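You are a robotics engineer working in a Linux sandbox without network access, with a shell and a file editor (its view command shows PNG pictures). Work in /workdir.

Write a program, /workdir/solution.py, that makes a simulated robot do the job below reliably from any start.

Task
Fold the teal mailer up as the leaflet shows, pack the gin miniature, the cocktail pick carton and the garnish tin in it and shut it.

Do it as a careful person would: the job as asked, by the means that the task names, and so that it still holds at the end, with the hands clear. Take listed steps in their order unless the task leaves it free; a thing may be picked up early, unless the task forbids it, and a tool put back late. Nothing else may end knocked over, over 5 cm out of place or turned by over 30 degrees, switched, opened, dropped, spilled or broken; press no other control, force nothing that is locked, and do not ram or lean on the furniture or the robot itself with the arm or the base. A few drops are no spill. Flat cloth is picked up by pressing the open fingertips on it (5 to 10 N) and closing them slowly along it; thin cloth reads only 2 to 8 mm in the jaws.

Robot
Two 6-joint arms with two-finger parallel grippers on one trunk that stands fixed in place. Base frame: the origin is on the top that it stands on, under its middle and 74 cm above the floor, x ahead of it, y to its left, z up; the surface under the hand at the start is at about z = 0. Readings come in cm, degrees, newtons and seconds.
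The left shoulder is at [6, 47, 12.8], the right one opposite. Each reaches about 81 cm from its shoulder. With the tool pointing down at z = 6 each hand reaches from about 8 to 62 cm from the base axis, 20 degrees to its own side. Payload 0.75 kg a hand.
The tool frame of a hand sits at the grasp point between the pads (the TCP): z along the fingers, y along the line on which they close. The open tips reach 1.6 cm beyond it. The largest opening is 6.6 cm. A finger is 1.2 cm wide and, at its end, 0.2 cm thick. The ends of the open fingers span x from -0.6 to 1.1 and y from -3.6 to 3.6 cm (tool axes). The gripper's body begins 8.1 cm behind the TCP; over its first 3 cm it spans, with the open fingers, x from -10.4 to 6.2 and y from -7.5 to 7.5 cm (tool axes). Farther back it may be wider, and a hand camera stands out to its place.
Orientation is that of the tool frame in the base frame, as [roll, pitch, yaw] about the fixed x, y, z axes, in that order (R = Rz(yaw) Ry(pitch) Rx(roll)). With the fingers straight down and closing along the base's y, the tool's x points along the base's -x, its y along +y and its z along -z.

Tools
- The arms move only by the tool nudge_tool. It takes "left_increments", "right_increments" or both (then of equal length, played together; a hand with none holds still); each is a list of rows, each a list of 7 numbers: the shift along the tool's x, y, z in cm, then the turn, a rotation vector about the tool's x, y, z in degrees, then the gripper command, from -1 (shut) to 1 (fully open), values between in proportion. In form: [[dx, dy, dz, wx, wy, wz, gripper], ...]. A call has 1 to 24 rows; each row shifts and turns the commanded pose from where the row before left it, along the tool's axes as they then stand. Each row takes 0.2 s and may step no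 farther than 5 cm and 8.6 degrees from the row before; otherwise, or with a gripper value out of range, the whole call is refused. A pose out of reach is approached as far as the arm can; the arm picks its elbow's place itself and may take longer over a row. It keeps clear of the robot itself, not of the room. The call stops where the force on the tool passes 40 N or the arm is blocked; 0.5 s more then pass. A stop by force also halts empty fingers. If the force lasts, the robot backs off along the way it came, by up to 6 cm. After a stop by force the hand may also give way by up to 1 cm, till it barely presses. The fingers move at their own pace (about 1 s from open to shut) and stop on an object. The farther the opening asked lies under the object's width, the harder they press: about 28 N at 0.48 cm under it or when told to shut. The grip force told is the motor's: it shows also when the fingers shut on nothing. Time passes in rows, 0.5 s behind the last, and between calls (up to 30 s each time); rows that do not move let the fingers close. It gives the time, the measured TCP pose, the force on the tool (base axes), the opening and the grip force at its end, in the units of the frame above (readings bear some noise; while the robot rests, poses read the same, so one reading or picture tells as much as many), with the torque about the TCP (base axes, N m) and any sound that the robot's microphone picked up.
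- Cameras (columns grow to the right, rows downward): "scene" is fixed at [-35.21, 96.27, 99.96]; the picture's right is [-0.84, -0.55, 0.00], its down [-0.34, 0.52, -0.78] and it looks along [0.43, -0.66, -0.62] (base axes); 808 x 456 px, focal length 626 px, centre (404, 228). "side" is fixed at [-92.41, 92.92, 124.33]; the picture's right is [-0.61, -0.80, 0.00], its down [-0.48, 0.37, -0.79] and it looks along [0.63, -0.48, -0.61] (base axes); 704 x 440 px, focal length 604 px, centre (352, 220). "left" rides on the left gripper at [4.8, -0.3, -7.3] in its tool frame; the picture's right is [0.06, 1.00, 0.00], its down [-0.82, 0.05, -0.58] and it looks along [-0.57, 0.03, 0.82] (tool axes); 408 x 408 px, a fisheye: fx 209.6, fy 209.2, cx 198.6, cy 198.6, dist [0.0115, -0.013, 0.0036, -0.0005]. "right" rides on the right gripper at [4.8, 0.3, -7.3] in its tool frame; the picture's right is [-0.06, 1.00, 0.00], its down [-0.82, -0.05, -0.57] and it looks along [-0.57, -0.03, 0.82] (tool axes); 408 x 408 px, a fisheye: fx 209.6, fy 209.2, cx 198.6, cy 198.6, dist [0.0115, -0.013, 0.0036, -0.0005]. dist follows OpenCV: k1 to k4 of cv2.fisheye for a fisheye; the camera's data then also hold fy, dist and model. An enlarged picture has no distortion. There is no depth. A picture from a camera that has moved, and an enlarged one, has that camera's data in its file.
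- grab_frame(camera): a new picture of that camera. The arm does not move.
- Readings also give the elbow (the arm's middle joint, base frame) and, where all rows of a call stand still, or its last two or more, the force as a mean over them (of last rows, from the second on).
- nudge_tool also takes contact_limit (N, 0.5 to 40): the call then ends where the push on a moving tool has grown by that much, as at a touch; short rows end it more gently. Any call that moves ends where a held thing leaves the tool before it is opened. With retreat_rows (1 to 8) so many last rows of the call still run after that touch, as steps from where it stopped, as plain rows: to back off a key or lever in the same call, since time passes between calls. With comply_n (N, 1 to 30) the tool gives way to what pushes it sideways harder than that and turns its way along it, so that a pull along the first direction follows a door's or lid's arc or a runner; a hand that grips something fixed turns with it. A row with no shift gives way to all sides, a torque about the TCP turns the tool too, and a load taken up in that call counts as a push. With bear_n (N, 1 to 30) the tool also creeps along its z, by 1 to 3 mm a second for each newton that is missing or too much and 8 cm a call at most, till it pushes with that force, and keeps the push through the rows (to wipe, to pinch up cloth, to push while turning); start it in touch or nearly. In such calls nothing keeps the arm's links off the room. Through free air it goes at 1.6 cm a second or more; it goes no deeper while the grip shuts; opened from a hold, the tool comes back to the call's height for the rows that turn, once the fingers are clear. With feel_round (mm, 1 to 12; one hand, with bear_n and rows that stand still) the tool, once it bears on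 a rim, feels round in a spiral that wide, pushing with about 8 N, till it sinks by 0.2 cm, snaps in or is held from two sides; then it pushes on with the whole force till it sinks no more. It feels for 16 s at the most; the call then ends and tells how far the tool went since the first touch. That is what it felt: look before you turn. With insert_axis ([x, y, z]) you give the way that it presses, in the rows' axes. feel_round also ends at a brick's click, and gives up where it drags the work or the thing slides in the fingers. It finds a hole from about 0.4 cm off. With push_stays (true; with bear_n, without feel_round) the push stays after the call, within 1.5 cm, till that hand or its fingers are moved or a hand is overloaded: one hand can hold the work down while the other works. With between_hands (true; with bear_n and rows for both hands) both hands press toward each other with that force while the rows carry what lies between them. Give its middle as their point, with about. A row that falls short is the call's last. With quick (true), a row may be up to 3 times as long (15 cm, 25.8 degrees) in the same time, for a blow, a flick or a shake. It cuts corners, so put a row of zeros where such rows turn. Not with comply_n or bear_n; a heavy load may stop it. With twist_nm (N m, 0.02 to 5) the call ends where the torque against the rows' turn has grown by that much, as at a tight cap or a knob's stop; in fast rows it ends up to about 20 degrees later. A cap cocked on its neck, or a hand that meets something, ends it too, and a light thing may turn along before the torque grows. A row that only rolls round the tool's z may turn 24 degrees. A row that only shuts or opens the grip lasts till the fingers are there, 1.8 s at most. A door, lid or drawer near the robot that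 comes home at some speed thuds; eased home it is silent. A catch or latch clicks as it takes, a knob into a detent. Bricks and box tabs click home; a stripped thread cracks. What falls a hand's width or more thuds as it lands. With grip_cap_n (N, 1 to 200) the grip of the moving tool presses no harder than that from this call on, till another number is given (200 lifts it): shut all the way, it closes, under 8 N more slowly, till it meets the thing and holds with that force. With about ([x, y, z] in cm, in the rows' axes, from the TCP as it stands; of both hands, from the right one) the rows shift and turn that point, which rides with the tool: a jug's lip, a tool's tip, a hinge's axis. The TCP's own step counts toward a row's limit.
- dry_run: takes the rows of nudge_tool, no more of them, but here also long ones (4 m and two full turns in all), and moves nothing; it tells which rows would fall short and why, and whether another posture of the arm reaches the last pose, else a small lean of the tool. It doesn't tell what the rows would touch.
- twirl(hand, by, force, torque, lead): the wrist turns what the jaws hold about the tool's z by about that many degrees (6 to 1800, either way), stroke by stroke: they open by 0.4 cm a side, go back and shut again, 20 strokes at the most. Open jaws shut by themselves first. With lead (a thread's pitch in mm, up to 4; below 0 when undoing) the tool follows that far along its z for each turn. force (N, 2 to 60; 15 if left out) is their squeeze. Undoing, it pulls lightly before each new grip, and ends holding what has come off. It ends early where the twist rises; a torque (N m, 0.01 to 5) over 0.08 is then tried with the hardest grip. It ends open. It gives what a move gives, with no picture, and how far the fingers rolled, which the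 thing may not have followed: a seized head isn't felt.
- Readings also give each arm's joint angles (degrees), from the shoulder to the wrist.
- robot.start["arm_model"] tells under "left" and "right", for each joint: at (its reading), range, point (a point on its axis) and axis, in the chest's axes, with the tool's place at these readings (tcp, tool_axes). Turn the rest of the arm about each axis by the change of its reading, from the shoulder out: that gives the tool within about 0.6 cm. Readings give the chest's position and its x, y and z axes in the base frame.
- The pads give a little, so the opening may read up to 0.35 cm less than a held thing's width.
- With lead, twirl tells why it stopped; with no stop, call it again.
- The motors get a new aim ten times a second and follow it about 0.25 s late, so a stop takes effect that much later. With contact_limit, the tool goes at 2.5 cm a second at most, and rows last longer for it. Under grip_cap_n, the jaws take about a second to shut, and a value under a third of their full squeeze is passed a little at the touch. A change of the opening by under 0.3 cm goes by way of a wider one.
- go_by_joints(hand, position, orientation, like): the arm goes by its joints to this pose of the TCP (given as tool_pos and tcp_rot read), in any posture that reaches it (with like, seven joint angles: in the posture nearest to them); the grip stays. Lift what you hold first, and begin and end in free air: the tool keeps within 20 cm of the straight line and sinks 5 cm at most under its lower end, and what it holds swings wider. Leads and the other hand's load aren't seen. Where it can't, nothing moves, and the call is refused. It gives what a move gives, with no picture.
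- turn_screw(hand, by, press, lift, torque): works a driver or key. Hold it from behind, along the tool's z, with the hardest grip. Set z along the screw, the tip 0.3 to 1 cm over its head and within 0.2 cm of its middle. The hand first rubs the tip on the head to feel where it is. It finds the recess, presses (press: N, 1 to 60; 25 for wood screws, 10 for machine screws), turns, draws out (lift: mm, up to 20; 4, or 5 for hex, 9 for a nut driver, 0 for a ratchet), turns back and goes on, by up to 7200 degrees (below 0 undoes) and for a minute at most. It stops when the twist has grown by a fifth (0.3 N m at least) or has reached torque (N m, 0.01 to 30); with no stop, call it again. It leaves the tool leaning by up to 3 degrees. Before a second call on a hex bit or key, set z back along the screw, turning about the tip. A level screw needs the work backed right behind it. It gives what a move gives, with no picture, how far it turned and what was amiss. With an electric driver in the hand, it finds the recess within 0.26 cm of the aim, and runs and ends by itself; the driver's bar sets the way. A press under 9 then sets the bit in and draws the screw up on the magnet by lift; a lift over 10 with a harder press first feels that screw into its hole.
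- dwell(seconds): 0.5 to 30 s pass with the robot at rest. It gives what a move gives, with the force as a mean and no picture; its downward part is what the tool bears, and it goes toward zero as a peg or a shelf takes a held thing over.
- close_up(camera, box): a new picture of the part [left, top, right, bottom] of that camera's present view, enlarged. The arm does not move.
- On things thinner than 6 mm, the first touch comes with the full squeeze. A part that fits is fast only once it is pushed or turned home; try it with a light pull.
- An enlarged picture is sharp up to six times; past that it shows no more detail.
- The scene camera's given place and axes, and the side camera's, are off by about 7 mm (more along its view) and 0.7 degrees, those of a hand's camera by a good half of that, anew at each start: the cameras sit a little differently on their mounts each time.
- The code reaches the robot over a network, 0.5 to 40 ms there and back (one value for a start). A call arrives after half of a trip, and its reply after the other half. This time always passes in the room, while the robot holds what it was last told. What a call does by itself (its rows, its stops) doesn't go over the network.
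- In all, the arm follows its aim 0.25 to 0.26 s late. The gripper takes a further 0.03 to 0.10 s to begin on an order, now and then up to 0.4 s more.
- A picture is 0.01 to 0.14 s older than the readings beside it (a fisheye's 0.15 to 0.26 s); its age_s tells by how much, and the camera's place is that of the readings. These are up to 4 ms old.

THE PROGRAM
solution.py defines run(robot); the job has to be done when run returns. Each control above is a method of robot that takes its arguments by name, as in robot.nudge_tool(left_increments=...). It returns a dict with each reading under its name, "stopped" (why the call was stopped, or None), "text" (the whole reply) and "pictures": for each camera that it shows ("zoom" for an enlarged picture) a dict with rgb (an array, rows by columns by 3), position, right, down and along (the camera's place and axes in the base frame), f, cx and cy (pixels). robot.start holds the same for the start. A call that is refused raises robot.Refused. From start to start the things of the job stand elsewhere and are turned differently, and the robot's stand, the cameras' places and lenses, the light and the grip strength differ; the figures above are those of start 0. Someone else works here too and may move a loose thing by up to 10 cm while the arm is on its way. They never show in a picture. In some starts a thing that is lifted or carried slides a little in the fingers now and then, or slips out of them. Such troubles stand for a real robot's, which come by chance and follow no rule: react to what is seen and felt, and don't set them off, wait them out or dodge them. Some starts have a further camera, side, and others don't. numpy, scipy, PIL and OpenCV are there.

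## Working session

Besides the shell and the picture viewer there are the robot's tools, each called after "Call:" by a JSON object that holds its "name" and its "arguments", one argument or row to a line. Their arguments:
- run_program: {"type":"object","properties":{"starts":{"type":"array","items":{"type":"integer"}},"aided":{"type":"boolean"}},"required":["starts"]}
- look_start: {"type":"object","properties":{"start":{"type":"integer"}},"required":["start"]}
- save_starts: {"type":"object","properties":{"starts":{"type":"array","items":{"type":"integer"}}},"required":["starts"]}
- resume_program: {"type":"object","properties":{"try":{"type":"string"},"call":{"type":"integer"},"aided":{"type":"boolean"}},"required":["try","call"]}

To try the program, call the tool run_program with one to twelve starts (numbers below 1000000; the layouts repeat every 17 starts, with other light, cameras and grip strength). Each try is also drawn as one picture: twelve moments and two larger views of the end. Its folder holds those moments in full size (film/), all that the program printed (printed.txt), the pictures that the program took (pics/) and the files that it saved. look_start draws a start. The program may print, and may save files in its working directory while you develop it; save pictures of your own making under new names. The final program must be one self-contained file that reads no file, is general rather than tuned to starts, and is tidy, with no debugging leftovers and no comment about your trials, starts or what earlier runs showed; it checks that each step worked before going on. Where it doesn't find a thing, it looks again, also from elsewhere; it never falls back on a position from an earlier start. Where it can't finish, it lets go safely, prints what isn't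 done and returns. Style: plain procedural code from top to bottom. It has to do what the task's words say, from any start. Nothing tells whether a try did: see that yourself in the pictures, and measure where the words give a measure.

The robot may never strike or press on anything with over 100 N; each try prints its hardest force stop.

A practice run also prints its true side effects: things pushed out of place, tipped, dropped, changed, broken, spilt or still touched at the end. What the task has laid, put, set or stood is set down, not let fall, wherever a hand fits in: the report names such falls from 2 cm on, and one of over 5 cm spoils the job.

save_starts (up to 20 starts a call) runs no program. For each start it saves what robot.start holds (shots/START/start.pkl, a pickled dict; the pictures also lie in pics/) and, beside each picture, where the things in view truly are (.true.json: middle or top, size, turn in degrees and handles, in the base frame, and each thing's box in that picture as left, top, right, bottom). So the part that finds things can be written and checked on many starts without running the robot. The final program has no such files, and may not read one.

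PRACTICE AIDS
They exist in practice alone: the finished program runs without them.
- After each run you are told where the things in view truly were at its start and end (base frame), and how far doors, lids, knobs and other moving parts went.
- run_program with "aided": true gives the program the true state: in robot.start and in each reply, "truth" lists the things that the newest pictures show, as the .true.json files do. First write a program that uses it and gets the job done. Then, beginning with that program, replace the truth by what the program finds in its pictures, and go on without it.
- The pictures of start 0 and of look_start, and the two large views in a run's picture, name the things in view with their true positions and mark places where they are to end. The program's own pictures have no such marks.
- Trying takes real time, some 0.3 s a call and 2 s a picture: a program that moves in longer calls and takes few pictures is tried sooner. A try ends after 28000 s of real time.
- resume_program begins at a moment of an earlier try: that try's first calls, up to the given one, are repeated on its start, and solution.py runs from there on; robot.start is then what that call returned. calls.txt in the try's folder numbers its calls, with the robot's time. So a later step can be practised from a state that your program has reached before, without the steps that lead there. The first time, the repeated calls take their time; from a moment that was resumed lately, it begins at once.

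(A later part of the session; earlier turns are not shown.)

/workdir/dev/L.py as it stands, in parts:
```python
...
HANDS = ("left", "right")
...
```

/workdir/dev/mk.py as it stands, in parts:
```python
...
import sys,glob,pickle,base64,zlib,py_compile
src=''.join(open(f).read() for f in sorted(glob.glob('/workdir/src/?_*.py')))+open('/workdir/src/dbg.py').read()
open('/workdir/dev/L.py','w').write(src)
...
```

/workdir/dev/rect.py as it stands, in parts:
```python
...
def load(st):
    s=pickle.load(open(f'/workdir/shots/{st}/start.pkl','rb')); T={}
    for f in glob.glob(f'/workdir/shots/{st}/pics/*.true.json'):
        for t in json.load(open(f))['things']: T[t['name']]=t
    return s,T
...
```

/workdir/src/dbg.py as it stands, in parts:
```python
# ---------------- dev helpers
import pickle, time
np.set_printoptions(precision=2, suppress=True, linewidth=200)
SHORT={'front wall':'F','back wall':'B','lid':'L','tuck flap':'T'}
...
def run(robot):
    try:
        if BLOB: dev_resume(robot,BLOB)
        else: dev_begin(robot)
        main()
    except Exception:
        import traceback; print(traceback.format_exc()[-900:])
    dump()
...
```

```bash
cd /workdir/dev && cat > t5.py <<'EOF'
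from rect import *
for st in range(17):
    s,T=load(st); print(st,[(s[h+'_tool_pos'],np.round(s[h+'_joint angles']).astype(int).tolist()) for h in HANDS])
EOF
python3 t5.py
```

```text
0 [([39.53, 47.07, 20.45], [0, -4, 0, 99, 0, 85, 0]), ([31.74, -33.68, 32.39], [27, -10, 0, 83, 0, 108, 27])]
1 [([39.64, 46.97, 26.55], [0, -4, 0, 87, 0, 97, 0]), ([27.09, -37.21, 27.09], [25, -23, 0, 105, 0, 99, 25])]
2 [([43.56, 31.78, 20.65], [22, 9, 0, 82, 0, 89, 22]), ([34.29, -8.78, 24.98], [54, 27, 0, 47, 0, 107, 53])]
3 [([32.27, 47.35, 26.41], [-1, -18, 0, 102, 0, 96, -1]), ([28.93, 0.17, 20.37], [64, 41, 0, 33, 0, 108, 64])]
4 [([41.24, 32.28, 24.0], [23, 5, 0, 82, 0, 94, 23]), ([28.95, -1.63, 20.45], [63, 34, 0, 44, 0, 103, 63])]
5 [([35.21, 29.53, 23.84], [31, -3, 0, 92, 0, 92, 31]), ([28.98, 0.09, 20.43], [64, 40, 0, 33, 0, 107, 64])]
6 [([29.68, 29.5, 33.23], [36, -9, 0, 80, 0, 110, 36]), ([28.89, -2.61, 22.59], [63, 33, 0, 42, 0, 106, 63])]
7 [([35.27, 40.69, 32.94], [12, -8, 0, 79, 0, 109, 12]), ([28.96, -0.44, 20.38], [64, 38, 0, 37, 0, 106, 64])]
8 [([29.23, 44.75, 26.19], [6, -23, 0, 107, 0, 97, 6]), ([39.57, -47.02, 20.49], [0, -4, 0, 99, 0, 85, 0])]
9 [([41.99, 29.72, 20.62], [26, 8, 0, 84, 0, 89, 26]), ([28.85, -2.55, 20.41], [63, 32, 0, 49, 0, 101, 63])]
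10 [([30.81, 41.68, 31.85], [12, -17, 0, 91, 0, 107, 12]), ([39.61, -47.04, 20.45], [0, -4, 0, 99, 0, 85, 0])]
11 [([36.76, 19.97, 20.63], [41, 10, 0, 81, 0, 89, 41]), ([34.9, -6.06, 20.46], [55, 32, 0, 48, 0, 101, 55])]
12 [([36.66, 20.18, 20.64], [41, 10, 0, 82, 0, 89, 41]), ([33.9, -10.2, 20.59], [53, 21, 0, 65, 0, 95, 53])]
13 [([35.97, 45.27, 23.55], [3, -11, 0, 101, 0, 91, 3]), ([28.95, -1.12, 20.36], [63, 36, 0, 41, 0, 104, 63])]
14 [([30.28, 28.87, 32.85], [37, -7, 0, 79, 0, 109, 37]), ([28.92, 1.48, 20.31], [65, 50, 0, 16, 0, 116, 65])]
15 [([30.1, 35.17, 32.61], [26, -14, 0, 86, 0, 108, 26]), ([39.57, -46.96, 20.41], [0, -4, 0, 99, 0, 85, 0])]
16 [([32.2, 26.8, 30.12], [38, -4, 0, 80, 0, 104, 38]), ([39.59, -47.02, 20.45], [0, -4, 0, 99, 0, 86, 0])]
```

Call:
{"name": "run_program", "arguments": {
  "starts": [3,4,9,11],
  "aided": true
}}

```text
start 3: the program ran to its end; ended at 231 s after 132 calls; force stops 0; side effects: kit box front is still touched; picture: runs/056_start3/film.png
truly, at the start (base frame, cm): teal mailer middle [25.8, 7.5, 0.1], turned 99.0 degrees; gin miniature middle [4.6, -26.3, 1.0], turned 116.0 degrees; teal mailer inside top [25.4, 7.5, 0.2], turned 99.0 degrees; cocktail pick carton middle [12.7, 31.3, 0.9], turned -95.0 degrees; garnish tin middle [26.5, 34.9, 0.9], turned -164.0 degrees; teal mailer left outer wall middle [27.5, -3.7, 0.1], turned to -0.0 degrees (shut 90.0, open 0.0); teal mailer left front ear middle [35.2, -1.8, 0.1], turned to -0.0 degrees (shut 90.0, open 0.0); teal mailer left wall top middle [27.9, -6.6, 0.1], turned to 0.0 degrees (shut 90.0, open 0.0); teal mailer front wall middle [33.7, 8.7, 0.1], turned to 0.0 degrees (shut 90.0, open 0.0); teal mailer left inner wall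 middle [28.3, -9.4, 0.1], turned to 0.0 degrees (shut 90.0, open 0.0); teal mailer left back ear middle [19.6, -4.2, 0.1], turned to 0.0 degrees (shut 90.0, open 0.0); teal mailer back wall middle [17.8, 6.3, 0.1], turned to -0.0 degrees (shut 90.0, open 0.0); teal mailer left lid wing middle [11.3, -4.5, 0.1], turned to 0.0 degrees (shut 90.0, open 0.0); teal mailer right front ear middle [32.0, 19.3, 0.1], turned to -0.0 degrees (shut 90.0, open 0.0); teal mailer right outer wall middle [24.1, 18.7, 0.1], turned to -0.0 degrees (shut 90.0, open 0.0); teal mailer lid middle [10.0, 5.1, 0.1], turned to -0.0 degrees (shut 90.0, open 0.0)
truly, at the end (base frame, cm): teal mailer middle [26.1, 0.7, 0.1], turned 91.0 degrees; gin miniature middle [4.1, -27.9, 1.0], turned 86.0 degrees; teal mailer inside top [25.7, 0.7, 0.2], turned 91.0 degrees; cocktail pick carton middle [12.7, 31.3, 0.9], turned -95.0 degrees; garnish tin middle [26.5, 34.9, 0.9], turned -164.0 degrees; teal mailer front wall middle [31.4, 0.8, 2.8], turned to 91.6 degrees (shut 90.0, open 0.0); teal mailer left front ear middle [33.1, -9.3, 2.7], turned to -42.8 degrees (shut 90.0, open 0.0); teal mailer left outer wall middle [26.2, -10.6, 0.1], turned to 0.7 degrees (shut 90.0, open 0.0); teal mailer left wall top middle [26.3, -13.5, 0.2], turned to 1.1 degrees (shut 90.0, open 0.0); teal mailer right back ear middle [18.1, 11.2, 0.2], turned to 0.4 degrees (shut 90.0, open 0.0); teal mailer right inner wall middle [25.9, 17.8, 0.2], turned to 0.2 degrees (shut 90.0, open 0.0); teal mailer right wall top middle [25.9, 14.9, 0.2], turned to -0.1 degrees (shut 90.0, open 0.0); teal mailer right outer wall middle [25.9, 12.0, 0.1], turned to 0.4 degrees (shut 90.0, open 0.0); teal mailer left inner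 wall middle [26.3, -16.4, 0.3], turned to 0.9 degrees (shut 90.0, open 0.0); teal mailer back wall middle [18.0, 0.6, 0.1], turned to -0.3 degrees (shut 90.0, open 0.0); teal mailer right front ear middle [32.8, 10.8, 2.7], turned to -42.8 degrees (shut 90.0, open 0.0)
truly, parts that move: teal mailer left outer wall turns from 90 (shut) to 0 (open) degrees: -0 at the start, -0 to 3.7 on the way, 0.7 at the end; teal mailer left front ear turns from 90 (shut) to 0 (open) degrees: -0 at the start, -77.7 to -0 on the way, -42.8 at the end; teal mailer left wall top turns from 90 (shut) to 0 (open) degrees: 0 at the start, -0.1 to 1.2 on the way, 1.1 at the end; teal mailer front wall turns from 90 (shut) to 0 (open) degrees: 0 at the start, 0 to 163.4 on the way, 91.6 at the end; teal mailer left inner wall turns from 90 (shut) to 0 (open) degrees: 0 at the start, 0 to 1 on the way, 0.9 at the end; teal mailer left back ear turns from 90 (shut) to 0 (open) degrees: 0 at the start, 0 to 3.1 on the way, 2.7 at the end; teal mailer back wall turns from 90 (shut) to 0 (open) degrees: -0 at the start, -0.3 to 0.2 on the way, -0.3 at the end; teal mailer left lid wing turns from 90 (shut) to 0 (open) degrees: 0 at the start, 0 to 0.1 on the way, 0.1 at the end
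edge 37.25 47.578365 [25.97  7.02 98.05] ['scene', 'side']
found gin 0.79 [  4.2 -26.6 206. ] [4.6, -26.3, 1.0]
found coc 1.0 [13. 31. 84.] [12.7, 31.3, 0.9]
found gar 1.0 [26.95 34.5   0.  ] [26.5, 34.9, 0.9]
lifter left [28.75  3.15 90.  ] ['gin miniature']
  gin 0.78 [  4.4  -26.49 204.96] [4.6, -26.3, 1.0]
  gin 0.77 [  4.45 -26.44 205.52] [4.6, -26.3, 1.0]
  gin 0.79 [  4.   -28.   175.52] [4.1, -27.9, 1.0]
slid [28.67  3.25 91.06]  M[28.5, 3.8, 0.1]y92t0
EDGE #87 t=126 F=19 M[28.4, 3.6, 0.1]y92t0
over #100 t=150 |l [5.11 1.29 3.63] e[ 0.13 -0.44  0.92] F[-1 -5 18] g6.5 |r [-6.15  2.51  0.31] e[-0.19  0.11 -0.13] F[ 5 -1 18] g0.0 F=148 lfe=-18 rfe=-18 M[28.3, 3.4, 0.1]y92t0
FRONT #105 t=168 F=96 lfe=-43 M[28.3, 3.4, 0.1]y92t0
gripped #120 t=186 |l [ 9.1  16.93  5.33] e[ 0.06 -0.06 -0.05] F[-4 -2 -6] g0.0 |r [-5.09 -5.4   4.38] e[-0.16 -0.04  0.3 ] F[ 3 -3 -3] g0.1 F=90 lfe=-43 lo=3 lt=1 li=1 rfe=-43 M[31.8, -0.2, 1.3]y91t6
over #128 t=200 |l [10.22  2.    5.88] e[ 0.31  0.51 -1.74] F[-1 -2  1] g0.0 F=92 lfe=-43 lo=1 lt=1 li=1 rfe=-43 M[26.1, 0.6, 0.1]y91t0
held #129 t=226 |l [10.32  2.16  5.56] e[ 0.4   0.67 -2.04] F[0 0 1] g0.0 F=92 lfe=-43 lo=1 lt=1 li=1 rfe=-43 M[26.1, 0.7, 0.1]y91t0
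released #132 t=231 |l [14.67  6.21 11.11] e[-0.23 -0.03  0.17] F[-4 -2 -6] g3.0 |r [-3.86 -5.58  3.5 ] e[ 0.12 -0.22  0.49] F[-3  1 18] g0.1 F=92 lfe=-43 lo=1 lt=1 li=1 rfe=-43 M[26.1, 0.7, 0.1]y91t0
BACK #132 t=231 F=92 lfe=-43 lo=1 lt=1 li=1 rfe=-43 M[26.1, 0.7, 0.1]y91t0
Traceback (most recent call last):
  File "solution.py", line 1784, in run
    main()
    ~~~~^^
  File "solution.py", line 1830, in main
    fold_tray(a)
    ~~~~~~~~~^^^
  File "solution.py", line 1679, in fold_tray
    show('BACK'); expect(B=(80,110)) #D
                  ~~~~~~^^^^^^^^^^^^
  File "solution.py", line 1796, in expect
    if n in T and not a<=T[n]<=b: raise GiveUp(f'expect {n}={T[n]}')
                                  ^^^^^^^^^^^^^^^^^^^^^^^^^^^^^^^^^^
<run_path>.GiveUp: expect B=-0.3

start 4: the program ran to its end; ended at 537 s after 378 calls; force stops 0; side effects: none; picture: runs/056_start4/film.png
truly, at the start (base frame, cm): teal mailer middle [31.5, 5.6, 0.1], turned 90.0 degrees; gin miniature middle [30.1, -28.4, 1.0], turned 151.0 degrees; teal mailer inside top [31.1, 5.6, 0.2], turned 90.0 degrees; cocktail pick carton middle [35.3, 27.5, 1.0], turned -45.0 degrees; garnish tin middle [7.7, 33.7, 0.9], turned -108.0 degrees; teal mailer left outer wall middle [31.5, -5.7, 0.1], turned to -0.0 degrees (shut 90.0, open 0.0); teal mailer left back ear middle [23.6, -5.0, 0.1], turned to 0.0 degrees (shut 90.0, open 0.0); teal mailer left wall top middle [31.4, -8.6, 0.1], turned to 0.0 degrees (shut 90.0, open 0.0); teal mailer back wall middle [23.5, 5.7, 0.1], turned to -0.0 degrees (shut 90.0, open 0.0); teal mailer left inner wall middle [31.4, -11.5, 0.1], turned to 0.0 degrees (shut 90.0, open 0.0); teal mailer left front ear middle [39.3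, -5.1, 0.1], turned to -0.0 degrees (shut 90.0, open 0.0); teal mailer front wall middle [39.6, 5.5, 0.1], turned to 0.0 degrees (shut 90.0, open 0.0); teal mailer left lid wing middle [15.3, -4.0, 0.1], turned to 0.0 degrees (shut 90.0, open 0.0); teal mailer lid middle [15.6, 5.7, 0.1], turned to -0.0 degrees (shut 90.0, open 0.0); teal mailer right inner wall middle [31.7, 22.7, 0.1], turned to -0.0 degrees (shut 90.0, open 0.0); teal mailer right back ear middle [23.7, 16.3, 0.1], turned to 0.0 degrees (shut 90.0, open 0.0)
truly, at the end (base frame, cm): teal mailer middle [25.3, 0.4, 0.1], turned 88.0 degrees; gin miniature middle [24.7, -2.3, 1.2], turned 89.0 degrees; teal mailer inside top [24.9, 0.4, 0.2], turned 88.0 degrees; cocktail pick carton middle [25.2, 3.5, 1.1], turned -1.0 degrees; garnish tin middle [7.7, 33.7, 0.9], turned -108.0 degrees; teal mailer right lid wing middle [15.2, 10.4, 8.3], turned to 2.6 degrees (shut 90.0, open 0.0); teal mailer right back ear middle [22.3, 8.9, 2.8], turned to 89.5 degrees (shut 90.0, open 0.0); teal mailer right wall top middle [25.5, 8.8, 5.5], turned to 88.6 degrees (shut 90.0, open 0.0); teal mailer tuck flap middle [8.5, 0.9, 12.0], turned to -0.0 degrees (shut 90.0, open 0.0); teal mailer left lid wing middle [14.6, -9.0, 8.2], turned to 0.2 degrees (shut 90.0, open 0.0); teal mailer right outer wall middle [25.5, 9.0, 2.8], turned to 89.5 degrees (shut 90.0, open 0.0); teal mailer right inner wall middle [25.5, 8.5, 2.9], turned to 90.6 degrees (shut 90.0, open 0.0); teal mailer lid middle [15.0, 0.7, 8.2], turned to -55.3 degrees (shut 90.0, open 0.0); teal mailer left wall top middle [25.0, -8.0, 5.5], turned to 90.4 degrees (shut 90.0, open 0.0); teal mailer right front ear middle [28.5, 8.7, 2.6],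 turned to 89.5 degrees (shut 90.0, open 0.0); teal mailer left outer wall middle [25.0, -8.2, 2.8], turned to 89.5 degrees (shut 90.0, open 0.0)
truly, parts that move: teal mailer left outer wall turns from 90 (shut) to 0 (open) degrees: -0 at the start, -0 to 90.6 on the way, 89.5 at the end; teal mailer left back ear turns from 90 (shut) to 0 (open) degrees: 0 at the start, -77.7 to 166.5 on the way, 89.5 at the end; teal mailer left wall top turns from 90 (shut) to 0 (open) degrees: 0 at the start, -0.3 to 90.8 on the way, 90.4 at the end; teal mailer back wall turns from 90 (shut) to 0 (open) degrees: -0 at the start, -0.9 to 161.8 on the way, 85.8 at the end; teal mailer left inner wall turns from 90 (shut) to 0 (open) degrees: 0 at the start, 0 to 104.2 on the way, 89.4 at the end; teal mailer left front ear turns from 90 (shut) to 0 (open) degrees: -0 at the start, -75.7 to 171.1 on the way, 89.5 at the end; teal mailer front wall turns from 90 (shut) to 0 (open) degrees: 0 at the start, 0 to 162.7 on the way, 90.6 at the end; teal mailer left lid wing turns from 90 (shut) to 0 (open) degrees: 0 at the start, 0 to 1.1 on the way, 0.2 at the end
 degrees)
   303 left hand out of reach, approached as far as the arm can: row 1 (row 1: the arm would meet the robot's body; short by 0.4 cm and 0.0 degrees)
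  gar 0.91 [ 8.46 34.    0.  ] [7.7, 33.7, 0.9]
   306 left hand out of reach, approached as far as the arm can: row 1 (row 1: the arm would meet the robot's body; short by 0.8 cm and 0.0 degrees)
missed #307 t=487 |l [32.59 18.57  8.6 ] e[-0.26  0.14  8.2 ] F[-4 -1  1] g6.6 B=86 L=-55 rw=3 M[25.3, 0.4, 0.1]y88t0
  gar 0.97 [ 8.41 34.2   0.  ] [7.7, 33.7, 0.9]
  gar 0.91 [ 8.46 33.95  0.  ] [7.7, 33.7, 0.9]
missed #317 t=494 |l [32.86 18.44  8.86] e[ 0.05 -0.    8.46] F[2 1 4] g6.6 B=86 L=-55 rw=3 M[25.3, 0.4, 0.1]y88t0
  gar 0.95 [ 8.46 34.2   0.  ] [7.7, 33.7, 0.9]
  gar 0.91 [ 8.46 34.    0.  ] [7.7, 33.7, 0.9]
missed #327 t=501 |l [32.88 18.48  8.82] e[0.   0.02 8.42] F[2 1 4] g6.6 B=86 L=-55 rw=3 M[25.3, 0.4, 0.1]y88t0
  gar 0.95 [ 8.36 34.    0.  ] [7.7, 33.7, 0.9]
  gar 0.92 [ 8.4  34.01  0.  ] [7.7, 33.7, 0.9]
missed #337 t=508 |l [32.88 18.46  8.87] e[ 0.01 -0.04  8.47] F[1 2 6] g6.6 B=86 L=-55 rw=3 M[25.3, 0.4, 0.1]y88t0
  gar 0.95 [ 8.4  34.21  0.  ] [7.7, 33.7, 0.9]
  gar 0.91 [ 8.4  34.06  0.  ] [7.7, 33.7, 0.9]
missed #347 t=515 |l [32.89 18.53  8.87] e[-0.02  0.03  8.47] F[2 2 5] g6.6 B=86 L=-55 rw=3 M[25.3, 0.4, 0.1]y88t0
  gar 0.95 [ 8.4  34.06  0.  ] [7.7, 33.7, 0.9]
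  gar 0.9 [ 8.4  34.01  0.  ] [7.7, 33.7, 0.9]
missed #357 t=522 |l [32.93 18.52  8.84] e[0.07 0.01 8.44] F[2 1 4] g6.6 B=86 L=-55 rw=3 M[25.3, 0.4, 0.1]y88t0
  gar 0.96 [ 8.45 34.21  0.  ] [7.7, 33.7, 0.9]
  gar 0.9 [ 8.45 33.96  0.  ] [7.7, 33.7, 0.9]
missed #367 t=529 |l [32.88 18.55  8.87] e[0.06 0.1  8.47] F[ 2 -1  4] g6.6 B=86 L=-55 rw=3 M[25.3, 0.4, 0.1]y88t0
  gar 0.95 [ 8.39 34.16  0.  ] [7.7, 33.7, 0.9]
  gar 0.92 [ 8.44 33.96  0.  ] [7.7, 33.7, 0.9]
missed #377 t=536 |l [32.81 18.48  8.8 ] e[-0.    0.02  8.4 ] F[1 0 4] g6.6 B=86 L=-55 rw=3 M[25.3, 0.4, 0.1]y88t0
Traceback (most recent call last):
  File "solution.py", line 1784, in run
    main()
    ~~~~^^
  File "solution.py", line 1831, in main
    pack_all()
    ~~~~~~~~^^
  File "solution.py", line 1716, in pack_all
    pack(TIN, -2.8 * s, FLOOR + HEIGHT[CARTON])
    ~~~~^^^^^^^^^^^^^^^^^^^^^^^^^^^^^^^^^^^^^^^
  File "solution.py", line 1466, in pack
    h, turn = pick(name)
              ~~~~^^^^^^
  File "solution.py", line 1378, in pick
    raise GiveUp("the %s could not be picked up" % name)
<run_path>.GiveUp: the garnish tin could not be picked up

start 9: the program ran to its end; ended at 348 s after 199 calls; force stops 2, the hardest at 42 N; side effects: kit box front is still touched; picture: runs/056_start9/film.png
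truly, at the start (base frame, cm): teal mailer middle [23.1, -0.4, 0.1], turned 117.0 degrees; gin miniature middle [18.9, -25.9, 1.0], turned -165.0 degrees; teal mailer inside top [22.7, -0.6, 0.2], turned 117.0 degrees; cocktail pick carton middle [1.8, 19.8, 0.9], turned 39.0 degrees; garnish tin middle [16.2, 33.3, 0.9], turned 33.0 degrees; teal mailer front wall middle [30.2, 3.3, 0.1], turned to 0.0 degrees (shut 90.0, open 0.0); teal mailer left front ear middle [35.0, -6.3, 0.1], turned to -0.0 degrees (shut 90.0, open 0.0); teal mailer left outer wall middle [28.2, -10.5, 0.1], turned to -0.0 degrees (shut 90.0, open 0.0); teal mailer left wall top middle [29.5, -13.1, 0.1], turned to 0.0 degrees (shut 90.0, open 0.0); teal mailer back wall middle [15.9, -4.0, 0.1], turned to -0.0 degrees (shut 90.0, open 0.0); teal mailer left back ear middle [20.9, -13.5, 0.1], turned to 0.0 degrees (shut 90.0, open 0.0); teal mailer left inner wall middle [30.8, -15.6, 0.1], turned to 0.0 degrees (shut 90.0, open 0.0); teal mailer right front ear middle [25.3, 12.7, 0.1], turned to -0.0 degrees (shut 90.0, open 0.0); teal mailer right outer wall middle [18.0, 9.7, 0.1], turned to -0.0 degrees (shut 90.0, open 0.0); teal mailer right wall top middle [16.6, 12.3, 0.1], turned to 0.0 degrees (shut 90.0, open 0.0); teal mailer right back ear middle [11.2, 5.6, 0.1], turned to 0.0 degrees (shut 90.0, open 0.0)
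truly, at the end (base frame, cm): teal mailer middle [27.6, -2.2, 0.2], turned 92.0 degrees; gin miniature middle [19.4, -30.0, 1.0], turned -105.0 degrees; teal mailer inside top [27.2, -2.2, 0.3], turned 92.0 degrees; cocktail pick carton middle [1.9, 28.3, 0.9], turned 39.0 degrees; garnish tin middle [16.2, 33.3, 0.9], turned 33.0 degrees; teal mailer left front ear middle [30.7, -10.3, 2.6], turned to 95.3 degrees (shut 90.0, open 0.0); teal mailer front wall middle [32.8, -2.1, 2.9], turned to 92.0 degrees (shut 90.0, open 0.0); teal mailer right front ear middle [34.9, 6.7, 2.9], turned to -80.0 degrees (shut 90.0, open 0.0); teal mailer right outer wall middle [27.2, 9.1, 0.3], turned to 0.4 degrees (shut 90.0, open 0.0); teal mailer right wall top middle [27.2, 12.0, 0.4], turned to 1.1 degrees (shut 90.0, open 0.0); teal mailer left back ear middle [24.5, -10.4, 2.9], turned to 98.2 degrees (shut 90.0, open 0.0); teal mailer left outer wall middle [27.9, -13.5, 0.1], turned to 0.6 degrees (shut 90.0, open 0.0); teal mailer right inner wall middle [27.1, 14.9, 0.5], turned to 1.1 degrees (shut 90.0, open 0.0); teal mailer left wall top middle [28.0, -16.5, 0.1], turned to -0.1 degrees (shut 90.0, open 0.0); teal mailer right back ear middle [20.0, 7.5, 2.6], turned to -46.9 degrees (shut 90.0, open 0.0); teal mailer back wall middle [21.9, -2.4, 2.9], turned to 84.4 degrees (shut 90.0, open 0.0)
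truly, parts that move: teal mailer front wall turns from 90 (shut) to 0 (open) degrees: 0 at the start, 0 to 163.3 on the way, 92 at the end; teal mailer left front ear turns from 90 (shut) to 0 (open) degrees: -0 at the start, -77.7 to 170.8 on the way, 95.3 at the end; teal mailer left outer wall turns from 90 (shut) to 0 (open) degrees: -0 at the start, -0 to 0.6 on the way, 0.6 at the end; teal mailer left wall top turns from 90 (shut) to 0 (open) degrees: 0 at the start, -0.1 to 0 on the way, -0.1 at the end; teal mailer back wall turns from 90 (shut) to 0 (open) degrees: -0 at the start, -0.5 to 161.2 on the way, 84.4 at the end; teal mailer left back ear turns from 90 (shut) to 0 (open) degrees: 0 at the start, -81.9 to 168.1 on the way, 98.2 at the end; teal mailer left inner wall turns from 90 (shut) to 0 (open) degrees: 0 at the start, 0 to 0.2 on the way, 0.1 at the end; teal mailer right front ear turns from 90 (shut) to 0 (open) degrees: -0 at the start, -140 to -0 on the way, -80 at the end
 286.08] [18.9, -25.9, 1.0]
  gin 0.8 [ 19.46 -25.81 285.44] [18.9, -25.9, 1.0]
  gin 0.82 [ 20.15 -30.1  345.12] [19.4, -30.0, 1.0]
  coc 1.0 [ 1.84 19.8  39.04] [1.8, 19.8, 0.9]
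  coc 0.87 [ 1.84 19.64 39.44] [1.8, 19.8, 0.9]
  STOP 74 row 3 (left hand): the force on the tool changed by as much as was asked; 
  coc 1.0 [ 2.05 28.15 39.04] [1.9, 28.3, 0.9]
slid [28.76 -3.82 94.56]  M[28.3, -3.9, 0.1]y94t0
slid [29.07 -3.87 91.15]  M[28.5, -4.0, 0.1]y91t0
EDGE #116 t=172 F=22 M[28.5, -3.7, 0.1]y91t0
over #127 t=194 |l [5.97 2.67 0.37] e[ 0.04  0.1  -0.07] F[-3  1 18] g0.0 |r [-5.16  1.57  3.46] e[-0.18 -0.16  0.74] F[ 0 -4 22] g6.5 F=149 lfe=-18 rfe=-18 M[28.5, -3.7, 0.1]y91t0
FRONT #132 t=212 F=96 lfe=-43 rfe=-43 M[28.5, -3.6, 0.1]y91t0
gripped #145 t=228 |l [ 5.14 -5.45  4.6 ] e[ 0.21 -0.1   0.53] F[-4 -4 -3] g0.1 |r [-9.   16.93  5.43] e[ 0.03 -0.07  0.04] F[ 1 -2  0] g0.1 F=90 L=1 lw=14 rfe=-43 rbe=9 ro=9 rt=3 ri=2 M[31.5, 0.1, 3.0]y89t15
over #155 t=245 |r [-9.91  1.46  7.43] e[-0.01 -0.01 -0.25] F[11 -3 20] g0.1 F=92 B=161 L=-87 lbe=-52 lw=-3 rfe=-43 rw=-2 M[25.8, -0.2, 0.1]y91t0
held #156 t=271 |r [-10.17   1.44   6.78] e[-0.27 -0.02 -0.87] F[ 7 -2 18] g0.1 F=92 L=-93 lbe=-82 lw=-4 rfe=-43 rbe=-82 rw=-2 M[25.5, -0.4, 0.1]y92t0
released #159 t=276 |l [ 4.26 -5.12  2.79] e[ 0.25  0.22 -0.2 ] F[ 1 -3 17] g0.1 |r [-14.79   6.27  11.  ] e[0.11 0.05 0.07] F[ 5 -3 -6] g3.0 F=91 B=96 lbe=-47 lw=3 rfe=-43 rbe=-47 rt=1 ri=1 M[25.3, -0.2, 0.1]y90t0
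BACK #159 t=276 F=91 B=96 lbe=-47 lw=3 rfe=-43 rbe=-47 rt=1 ri=1 M[25.3, -0.2, 0.1]y90t0
EARS #174 t=309 F=91 B=86 lfe=95 lbe=98 rfe=-43 rbe=-47 rt=1 M[25.2, -0.2, 0.1]y90t0
  STOP 190 row 5 (left hand): the force on the tool passed its limit at 40 N (the rea
  STOP 192 row 7 (left hand): the force on the tool passed its limit at 42 N (the rea
EARS #199 t=348 F=92 B=84 lfe=95 lbe=98 rfe=-80 rbe=-47 rt=1 ri=1 M[27.6, -2.2, 0.2]y92t1
Traceback (most recent call last):
  File "solution.py", line 1784, in run
    main()
    ~~~~^^
  File "solution.py", line 1830, in main
    fold_tray(a)
    ~~~~~~~~~^^^
  File "solution.py", line 1686, in fold_tray
    show('EARS'); expect(lfe=(80,120),rfe=(80,120),lbe=(80,120),rbe=(80,120)) #D
                  ~~~~~~^^^^^^^^^^^^^^^^^^^^^^^^^^^^^^^^^^^^^^^^^^^^^^^^^^^^^
  File "solution.py", line 1796, in expect
    if n in T and not a<=T[n]<=b: raise GiveUp(f'expect {n}={T[n]}')
                                  ^^^^^^^^^^^^^^^^^^^^^^^^^^^^^^^^^^
<run_path>.GiveUp: expect rfe=-80.0

start 11: the program ran to its end; ended at 582 s after 367 calls; force stops 0; side effects: kit box front is still touched; kit box left inner is still touched; picture: runs/056_start11/film.png
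truly, at the start (base frame, cm): teal mailer middle [22.3, -3.8, 0.1], turned 90.0 degrees; gin miniature middle [4.4, -24.8, 1.0], turned -37.0 degrees; teal mailer inside top [21.9, -3.8, 0.2], turned 90.0 degrees; cocktail pick carton middle [4.9, 29.5, 0.9], turned 106.0 degrees; garnish tin middle [20.1, 25.2, 0.9], turned -96.0 degrees; teal mailer front wall middle [30.3, -3.8, 0.1], turned to 0.0 degrees (shut 90.0, open 0.0); teal mailer left front ear middle [30.2, -14.5, 0.1], turned to -0.0 degrees (shut 90.0, open 0.0); teal mailer right front ear middle [30.2, 6.9, 0.1], turned to -0.0 degrees (shut 90.0, open 0.0); teal mailer left outer wall middle [22.3, -15.1, 0.1], turned to -0.0 degrees (shut 90.0, open 0.0); teal mailer right inner wall middle [22.4, 13.3, 0.1], turned to 0.0 degrees (shut 90.0, open 0.0); teal mailer right wall top middle [22.4, 10.4, 0.1], turned to 0.0 degrees (shut 90.0, open 0.0); teal mailer left wall top middle [22.3, -18.0, 0.1], turned to 0.0 degrees (shut 90.0, open 0.0); teal mailer right outer wall middle [22.3, 7.5, 0.1], turned to -0.0 degrees (shut 90.0, open 0.0); teal mailer left inner wall middle [22.3, -20.9, 0.1], turned to 0.0 degrees (shut 90.0, open 0.0); teal mailer back wall middle [14.3, -3.8, 0.1], turned to -0.0 degrees (shut 90.0, open 0.0); teal mailer left back ear middle [14.4, -14.5, 0.1], turned to 0.0 degrees (shut 90.0, open 0.0)
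truly, at the end (base frame, cm): teal mailer middle [25.3, -5.3, 0.1], turned 92.0 degrees; gin miniature middle [24.8, -7.6, 1.2], turned -88.0 degrees; teal mailer inside top [24.9, -5.3, 0.2], turned 92.0 degrees; cocktail pick carton middle [25.1, -1.8, 1.1], turned -176.0 degrees; garnish tin middle [24.5, -1.9, 2.8], turned -30.0 degrees; teal mailer front wall middle [30.6, -5.1, 2.8], turned to 90.5 degrees (shut 90.0, open 0.0); teal mailer left front ear middle [28.6, -13.5, 2.6], turned to 88.9 degrees (shut 90.0, open 0.0); teal mailer left inner wall middle [25.7, -15.1, 5.3], turned to 63.5 degrees (shut 90.0, open 0.0); teal mailer left outer wall middle [25.7, -15.8, 2.0], turned to 45.4 degrees (shut 90.0, open 0.0); teal mailer left back ear middle [22.6, -13.8, 2.7], turned to 88.6 degrees (shut 90.0, open 0.0); teal mailer left wall top middle [25.8, -17.6, 4.2], turned to 51.0 degrees (shut 90.0, open 0.0); teal mailer back wall middle [19.9, -5.5, 2.8], turned to 88.7 degrees (shut 90.0, open 0.0); teal mailer right front ear middle [28.0, 3.2, 2.6], turned to 89.5 degrees (shut 90.0, open 0.0); teal mailer right lid wing middle [18.9, 2.2, 11.2], turned to 90.5 degrees (shut 90.0, open 0.0); teal mailer right inner wall middle [25.0, 2.8, 2.8], turned to 85.9 degrees (shut 90.0, open 0.0); teal mailer right wall top middle [25.0, 3.1, 5.5], turned to 93.4 degrees (shut 90.0, open 0.0)
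truly, parts that move: teal mailer front wall turns from 90 (shut) to 0 (open) degrees: 0 at the start, 0 to 163.2 on the way, 90.5 at the end; teal mailer left front ear turns from 90 (shut) to 0 (open) degrees: -0 at the start, -77.3 to 171 on the way, 88.9 at the end; teal mailer right front ear turns from 90 (shut) to 0 (open) degrees: -0 at the start, -77.3 to 170.1 on the way, 89.5 at the end; teal mailer left outer wall turns from 90 (shut) to 0 (open) degrees: -0 at the start, -0 to 90.6 on the way, 45.4 at the end; teal mailer right inner wall turns from 90 (shut) to 0 (open) degrees: 0 at the start, 0 to 106.7 on the way, 85.9 at the end; teal mailer right wall top turns from 90 (shut) to 0 (open) degrees: 0 at the start, 0 to 94.3 on the way, 93.4 at the end; teal mailer left wall top turns from 90 (shut) to 0 (open) degrees: 0 at the start, -0.2 to 93 on the way, 51 at the end; teal mailer right outer wall turns from 90 (shut) to 0 (open) degrees: -0 at the start, -0 to 90.6 on the way, 89.5 at the end
2  5.76] e[ 0.09 -0.12  0.26] F[ 5 -3 22] g0.0 B=86 L=-57 lw=-4 M[25.3, -1.6, 0.1]y92t0
press 12 #253 t=420 |r [-8.13 -0.12  5.76] e[ 0.07 -0.11  0.26] F[ 4 -3 24] g0.0 B=86 L=-57 lw=-4 M[25.3, -1.6, 0.1]y92t0
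press 16 #254 t=421 |r [-8.15 -0.11  5.76] e[ 0.04 -0.1   0.26] F[ 3 -2 30] g0.0 B=86 L=-57 lw=-4 M[25.3, -1.6, 0.1]y92t0
press 20 #255 t=422 |r [-8.18 -0.12  5.77] e[ 0.02 -0.11  0.27] F[-1 -1 30] g0.0 B=86 L=-57 lw=-4 M[25.3, -1.6, 0.1]y92t0
press 24 #256 t=423 |r [-8.19 -0.12  5.76] e[ 0.01 -0.11  0.26] F[ 3 -3 35] g0.0 B=86 L=-57 lw=-4 M[25.3, -1.6, 0.1]y92t0
TRAY 2 #258 t=427 lw=-4 rw=-7 M[25.3, -1.6, 0.1]y92t0
  gin 0.81 [  2.   -28.4   82.96] [1.4, -28.2, 1.0]
  gin 0.77 [  2.   -28.25  82.96] [1.4, -28.2, 1.0]
  slip [-0.12 -1.12 -4.52] 0.41
packed gin 0.6 [-1.79  0.41  0.  ] [0.2, 2.2]
  coc 0.97 [  5.2   29.35 106.  ] [4.9, 29.5, 0.9]
  coc 0.96 [  5.15  29.45 106.  ] [4.9, 29.5, 0.9]
  slip [ 0.    0.24 -2.  ] 0.88
packed coc 0.95 [ 3.24 -0.01  0.  ] [0.2, 1.9]
  gar 0.71 [20.05 29.95  0.  ] [19.8, 29.9, 0.9]
  gar 0.8 [20.   29.86  0.  ] [19.8, 29.9, 0.9]
  slip [-0.5  -0.26 -1.56] 0.94
packed gar 0.92 [3.01 0.65 0.  ] [1.9, 3.7]
PACKED #327 t=512 L=-57 lw=-4 rw=-7 M[25.4, -3.4, 0.1]y92t0
pinched #342 t=544 B=89 L=-8 lw=-4 rw=161 M[25.4, -3.4, 0.1]y92t0
wing a #344 t=549 |l [13.62  5.92 11.85] e[-0.38  0.24  0.04] F[-6 -1 -2] g4.5 B=89 L=-8 lw=-4 rw=92 M[25.4, -3.4, 0.1]y92t0
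corner #346 t=551 |l [ 5.12  7.21 15.04] e[ 0.13 -0.03  0.04] F[13  0  1] g0.1 B=89 L=-8 lw=-4 rw=92 M[25.4, -3.3, 0.1]y93t0
pinched #350 t=561 B=89 L=-8 lw=167 rw=91 M[25.2, -3.4, 0.1]y94t0
wing b #352 t=565 |r [-13.73   5.55  11.92] e[ 0.26 -0.13  0.11] F[ 5 -4 -2] g4.5 L=-8 lw=95 rw=90 M[25.2, -3.5, 0.1]y94t0
wings #355 t=569 |l [12.09  7.6  19.32] e[ 0.1  -0.3   0.16] F[-7 -2  0] g2.4 L=-24 lw=94 rw=90 M[25.4, -3.4, 0.1]y91t0
wall #367 t=582 |r [-5.27 -5.27  3.08] e[-0.25  0.08 -0.41] F[ 6 -5 16] g0.1 B=89 rw=90 M[25.3, -5.3, 0.1]y92t0
Traceback (most recent call last):
  File "solution.py", line 1784, in run
    main()
    ~~~~^^
  File "solution.py", line 1832, in main
    shut_lid('left','right')
    ~~~~~~~~^^^^^^^^^^^^^^^^
  File "solution.py", line 1723, in shut_lid
    bend_tuck(a, b)
    ~~~~~~~~~^^^^^^
  File "solution.py", line 1539, in bend_tuck
    travel(a, on_tuck(5, 5.5))
    ~~~~~~^^^^^^^^^^^^^^^^^^^^
  File "solution.py", line 711, in travel
    raise GiveUp("the %s arm finds no clear way" % h)
<run_path>.GiveUp: the left arm finds no clear way
```

```bash
cd /workdir && python3 - <<'EOF'
s=open('src/dbg.py').read()
s=s.replace("import pickle, time\n","""import pickle, time, builtins
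def print(*a):
    if globals().get('MOCK'): builtins.print(*a)
    else: builtins.print(*a,file=(f:=open('log.txt','a'))); f.close()
""")
s=s.replace("import traceback; print(traceback.format_exc()[-900:])","import traceback,sys; print(traceback.format_exc()[-700:]); builtins.print(repr(sys.exc_info()[1])[:100],[f.name for f in traceback.extract_tb(sys.exc_info()[2])][2:])")
open('src/dbg.py','w').write(s)
EOF
cat dev/dv.py; sed -n '/^BACK/,/^TRAY/p' runs/056_start11/printed.txt | cut -c1-230; echo; sed -n '/^BACK/,/^TRAY/p' runs/056_start4/printed.txt | cut -c1-230; sed -n '175,199p' runs/056_start9/calls.txt | cut -c1-150
```

```text
import pickle,sys,numpy as np,cv2
from PIL import Image
D=pickle.load(open(f'/workdir/runs/{sys.argv[1]}/data.pkl','rb')); pat=sys.argv[2] if len(sys.argv)>2 else ''
ims=[]
for tag,c,*_ in D:
    if pat in tag and c['rgb'].shape[0]==408:
        im=c['rgb'].copy(); cv2.putText(im,tag,(5,20),0,.5,(255,255,0),1); ims.append(im)
n=5; ims+=[ims[0]*0]*(-len(ims)%n)
Image.fromarray(np.vstack([np.hstack(ims[i:i+n]) for i in range(0,len(ims),n)])).save('/workdir/pics/m.png')
BACK #142 t=241 F=90 B=95 lbe=-47 lw=2 rfe=-43 rbe=-47 rt=1 M[25.7, -0.8, 0.1]y91t0
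EARS #157 t=275 F=90 B=87 lfe=96 lbe=97 rfe=-43 rbe=-47 rt=1 M[25.6, -0.9, 0.1]y91t0
EARS #183 t=316 F=90 B=85 lfe=96 lbe=97 rfe=95 rbe=99 rt=1 ri=1 M[25.9, -1.3, 0.1]y92t0
over #193 t=331 F=91 B=85 L=-57 lfe=95 lbe=97 lo=1 rfe=95 rbe=99 ro=90 rt=66 ri=13 M[25.4, -1.5, 0.1]y93t0
rolled #200 t=345 |l [8.06 0.12 1.13] e[-0.33  0.13 -0.07] F[-12  -4   0] g0.5 F=91 B=86 lfe=95 lbe=97 lo=1 lt=1 rfe=90 rbe=90 ro=90 rt=74 ri=107 M[25.1, -1.4, 0.1]y91t0
SIDE #202 t=347 F=91 B=86 lfe=95 lbe=97 lo=1 rfe=90 rbe=90 ro=90 rt=78 ri=101 rw=-7 M[25.1, -1.4, 0.1]y91t0
over #223 t=375 F=90 B=86 lfe=96 lbe=97 lo=91 lt=68 li=12 rfe=90 ro=90 rt=80 ri=100 M[25.3, -1.5, 0.1]y93t0
rolled #230 t=390 |r [-8.72 -0.06  0.86] e[-0.3  -0.07 -0.34] F[ 2 -2 -7] g0.5 F=89 lfe=90 lbe=90 lo=90 lt=73 li=108 rfe=90 rbe=90 ro=90 rt=80 ri=100 M[25.3, -1.5, 0.1]y92t0
SIDE #235 t=394 F=89 lfe=90 lbe=90 lo=90 lt=73 li=106 rfe=90 rbe=90 ro=90 rt=80 ri=100 M[25.3, -1.6, 0.1]y92t0
   243 heard: click, click
press 0 #243 t=407 |l [8.08 0.03 5.56] e[-0.11  0.04  0.06] F[-8 -5 14] g0.0 B=86 L=-57 rw=-7 M[25.3, -1.6, 0.1]y92t0
press 0 #250 t=418 |r [-8.09 -0.11  5.77] e[ 0.1  -0.11  0.27] F[ 2 -2 15] g0.0 B=86 L=-57 lw=-4 M[25.3, -1.6, 0.1]y92t0
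press 4 #251 t=418 |r [-8.1  -0.12  5.76] e[ 0.09 -0.12  0.26] F[ 1 -3 18] g0.0 B=86 L=-57 lw=-4 M[25.3, -1.6, 0.1]y92t0
press 8 #252 t=419 |r [-8.1  -0.12  5.76] e[ 0.09 -0.12  0.26] F[ 5 -3 22] g0.0 B=86 L=-57 lw=-4 M[25.3, -1.6, 0.1]y92t0
press 12 #253 t=420 |r [-8.13 -0.12  5.76] e[ 0.07 -0.11  0.26] F[ 4 -3 24] g0.0 B=86 L=-57 lw=-4 M[25.3, -1.6, 0.1]y92t0
press 16 #254 t=421 |r [-8.15 -0.11  5.76] e[ 0.04 -0.1   0.26] F[ 3 -2 30] g0.0 B=86 L=-57 lw=-4 M[25.3, -1.6, 0.1]y92t0
press 20 #255 t=422 |r [-8.18 -0.12  5.77] e[ 0.02 -0.11  0.27] F[-1 -1 30] g0.0 B=86 L=-57 lw=-4 M[25.3, -1.6, 0.1]y92t0
press 24 #256 t=423 |r [-8.19 -0.12  5.76] e[ 0.01 -0.11  0.26] F[ 3 -3 35] g0.0 B=86 L=-57 lw=-4 M[25.3, -1.6, 0.1]y92t0
TRAY 2 #258 t=427 lw=-4 rw=-7 M[25.3, -1.6, 0.1]y92t0

BACK #148 t=248 F=90 B=94 lfe=-41 lbe=-44 lt=1 rbe=-35 rw=3 M[25.4, 0.0, 0.1]y89t0
EARS #163 t=281 F=90 B=86 lfe=-41 lbe=-44 lt=1 rfe=96 rbe=98 M[25.3, 0.0, 0.1]y89t0
EARS #188 t=323 F=91 B=86 lfe=96 lbe=97 lt=1 li=1 rfe=96 rbe=98 M[25.3, 0.6, 0.1]y88t0
over #198 t=339 F=91 B=85 L=-56 lfe=96 lbe=97 lo=90 lt=71 li=12 rfe=96 rbe=98 ro=1 M[25.3, 0.7, 0.1]y88t0
rolled #205 t=353 |r [-8.07 -0.05  1.07] e[ 0.33 -0.05 -0.13] F[12 -4  0] g0.5 F=90 B=86 lfe=90 lbe=90 lo=90 lt=76 li=104 rfe=96 rbe=98 ro=1 rt=1 M[25.2, 0.6, 0.1]y89t0
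SIDE #207 t=354 F=90 B=86 lfe=90 lbe=90 lo=90 lt=79 li=100 rfe=96 rbe=98 ro=1 M[25.2, 0.5, 0.1]y89t0
over #227 t=382 F=90 B=86 lfe=90 lo=90 lt=80 li=99 rfe=96 rbe=98 ro=91 rt=68 ri=13 M[25.4, 0.4, 0.1]y89t0
rolled #234 t=396 |l [ 8.43 -0.07  1.16] e[ 0.02 -0.06 -0.04] F[-6 -3  0] g0.6 F=91 lfe=90 lbe=90 lo=90 lt=80 li=99 rfe=90 rbe=90 ro=90 rt=74 ri=106 M[25.3, 0.5, 0.1]y89t0
SIDE #239 t=401 F=91 lfe=90 lbe=90 lo=90 lt=80 li=99 rfe=90 rbe=90 ro=90 rt=80 ri=99 M[25.2, 0.5, 0.1]y88t0
   246 heard: click, click
press 0 #246 t=413 |l [ 8.15 -0.08  5.54] e[-0.05 -0.08  0.04] F[-5 -1  9] g0.0 B=86 L=-55 rw=3 M[25.2, 0.5, 0.1]y88t0
   253 heard: click, click
press 0 #253 t=423 |r [-8.1   0.06  5.58] e[0.1  0.06 0.08] F[ 6  0 12] g0.0 B=86 L=-55 M[25.3, 0.5, 0.1]y88t0
TRAY 4 #255 t=428 rw=3 M[25.3, 0.4, 0.1]y88t0
175 310.9 s nudge_tool
176 311.6 s nudge_tool
177 311.6 s grab_frame
178 312.9 s nudge_tool
179 313.8 s nudge_tool
180 314.9 s nudge_tool
181 315.9 s nudge_tool
182 316.8 s nudge_tool
183 317.8 s nudge_tool
184 318.7 s nudge_tool
185 319.7 s nudge_tool
186 320.6 s nudge_tool
187 323.6 s nudge_tool
188 324.3 s nudge_tool
189 324.4 s grab_frame
190 325.9 s nudge_tool
191 331.5 s dwell
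192 333.2 s nudge_tool
193 336.2 s nudge_tool
194 336.9 s nudge_tool
195 336.9 s grab_frame
196 341.6 s nudge_tool
197 343.6 s nudge_tool
198 345.6 s dwell
199 347.7 s nudge_tool
```

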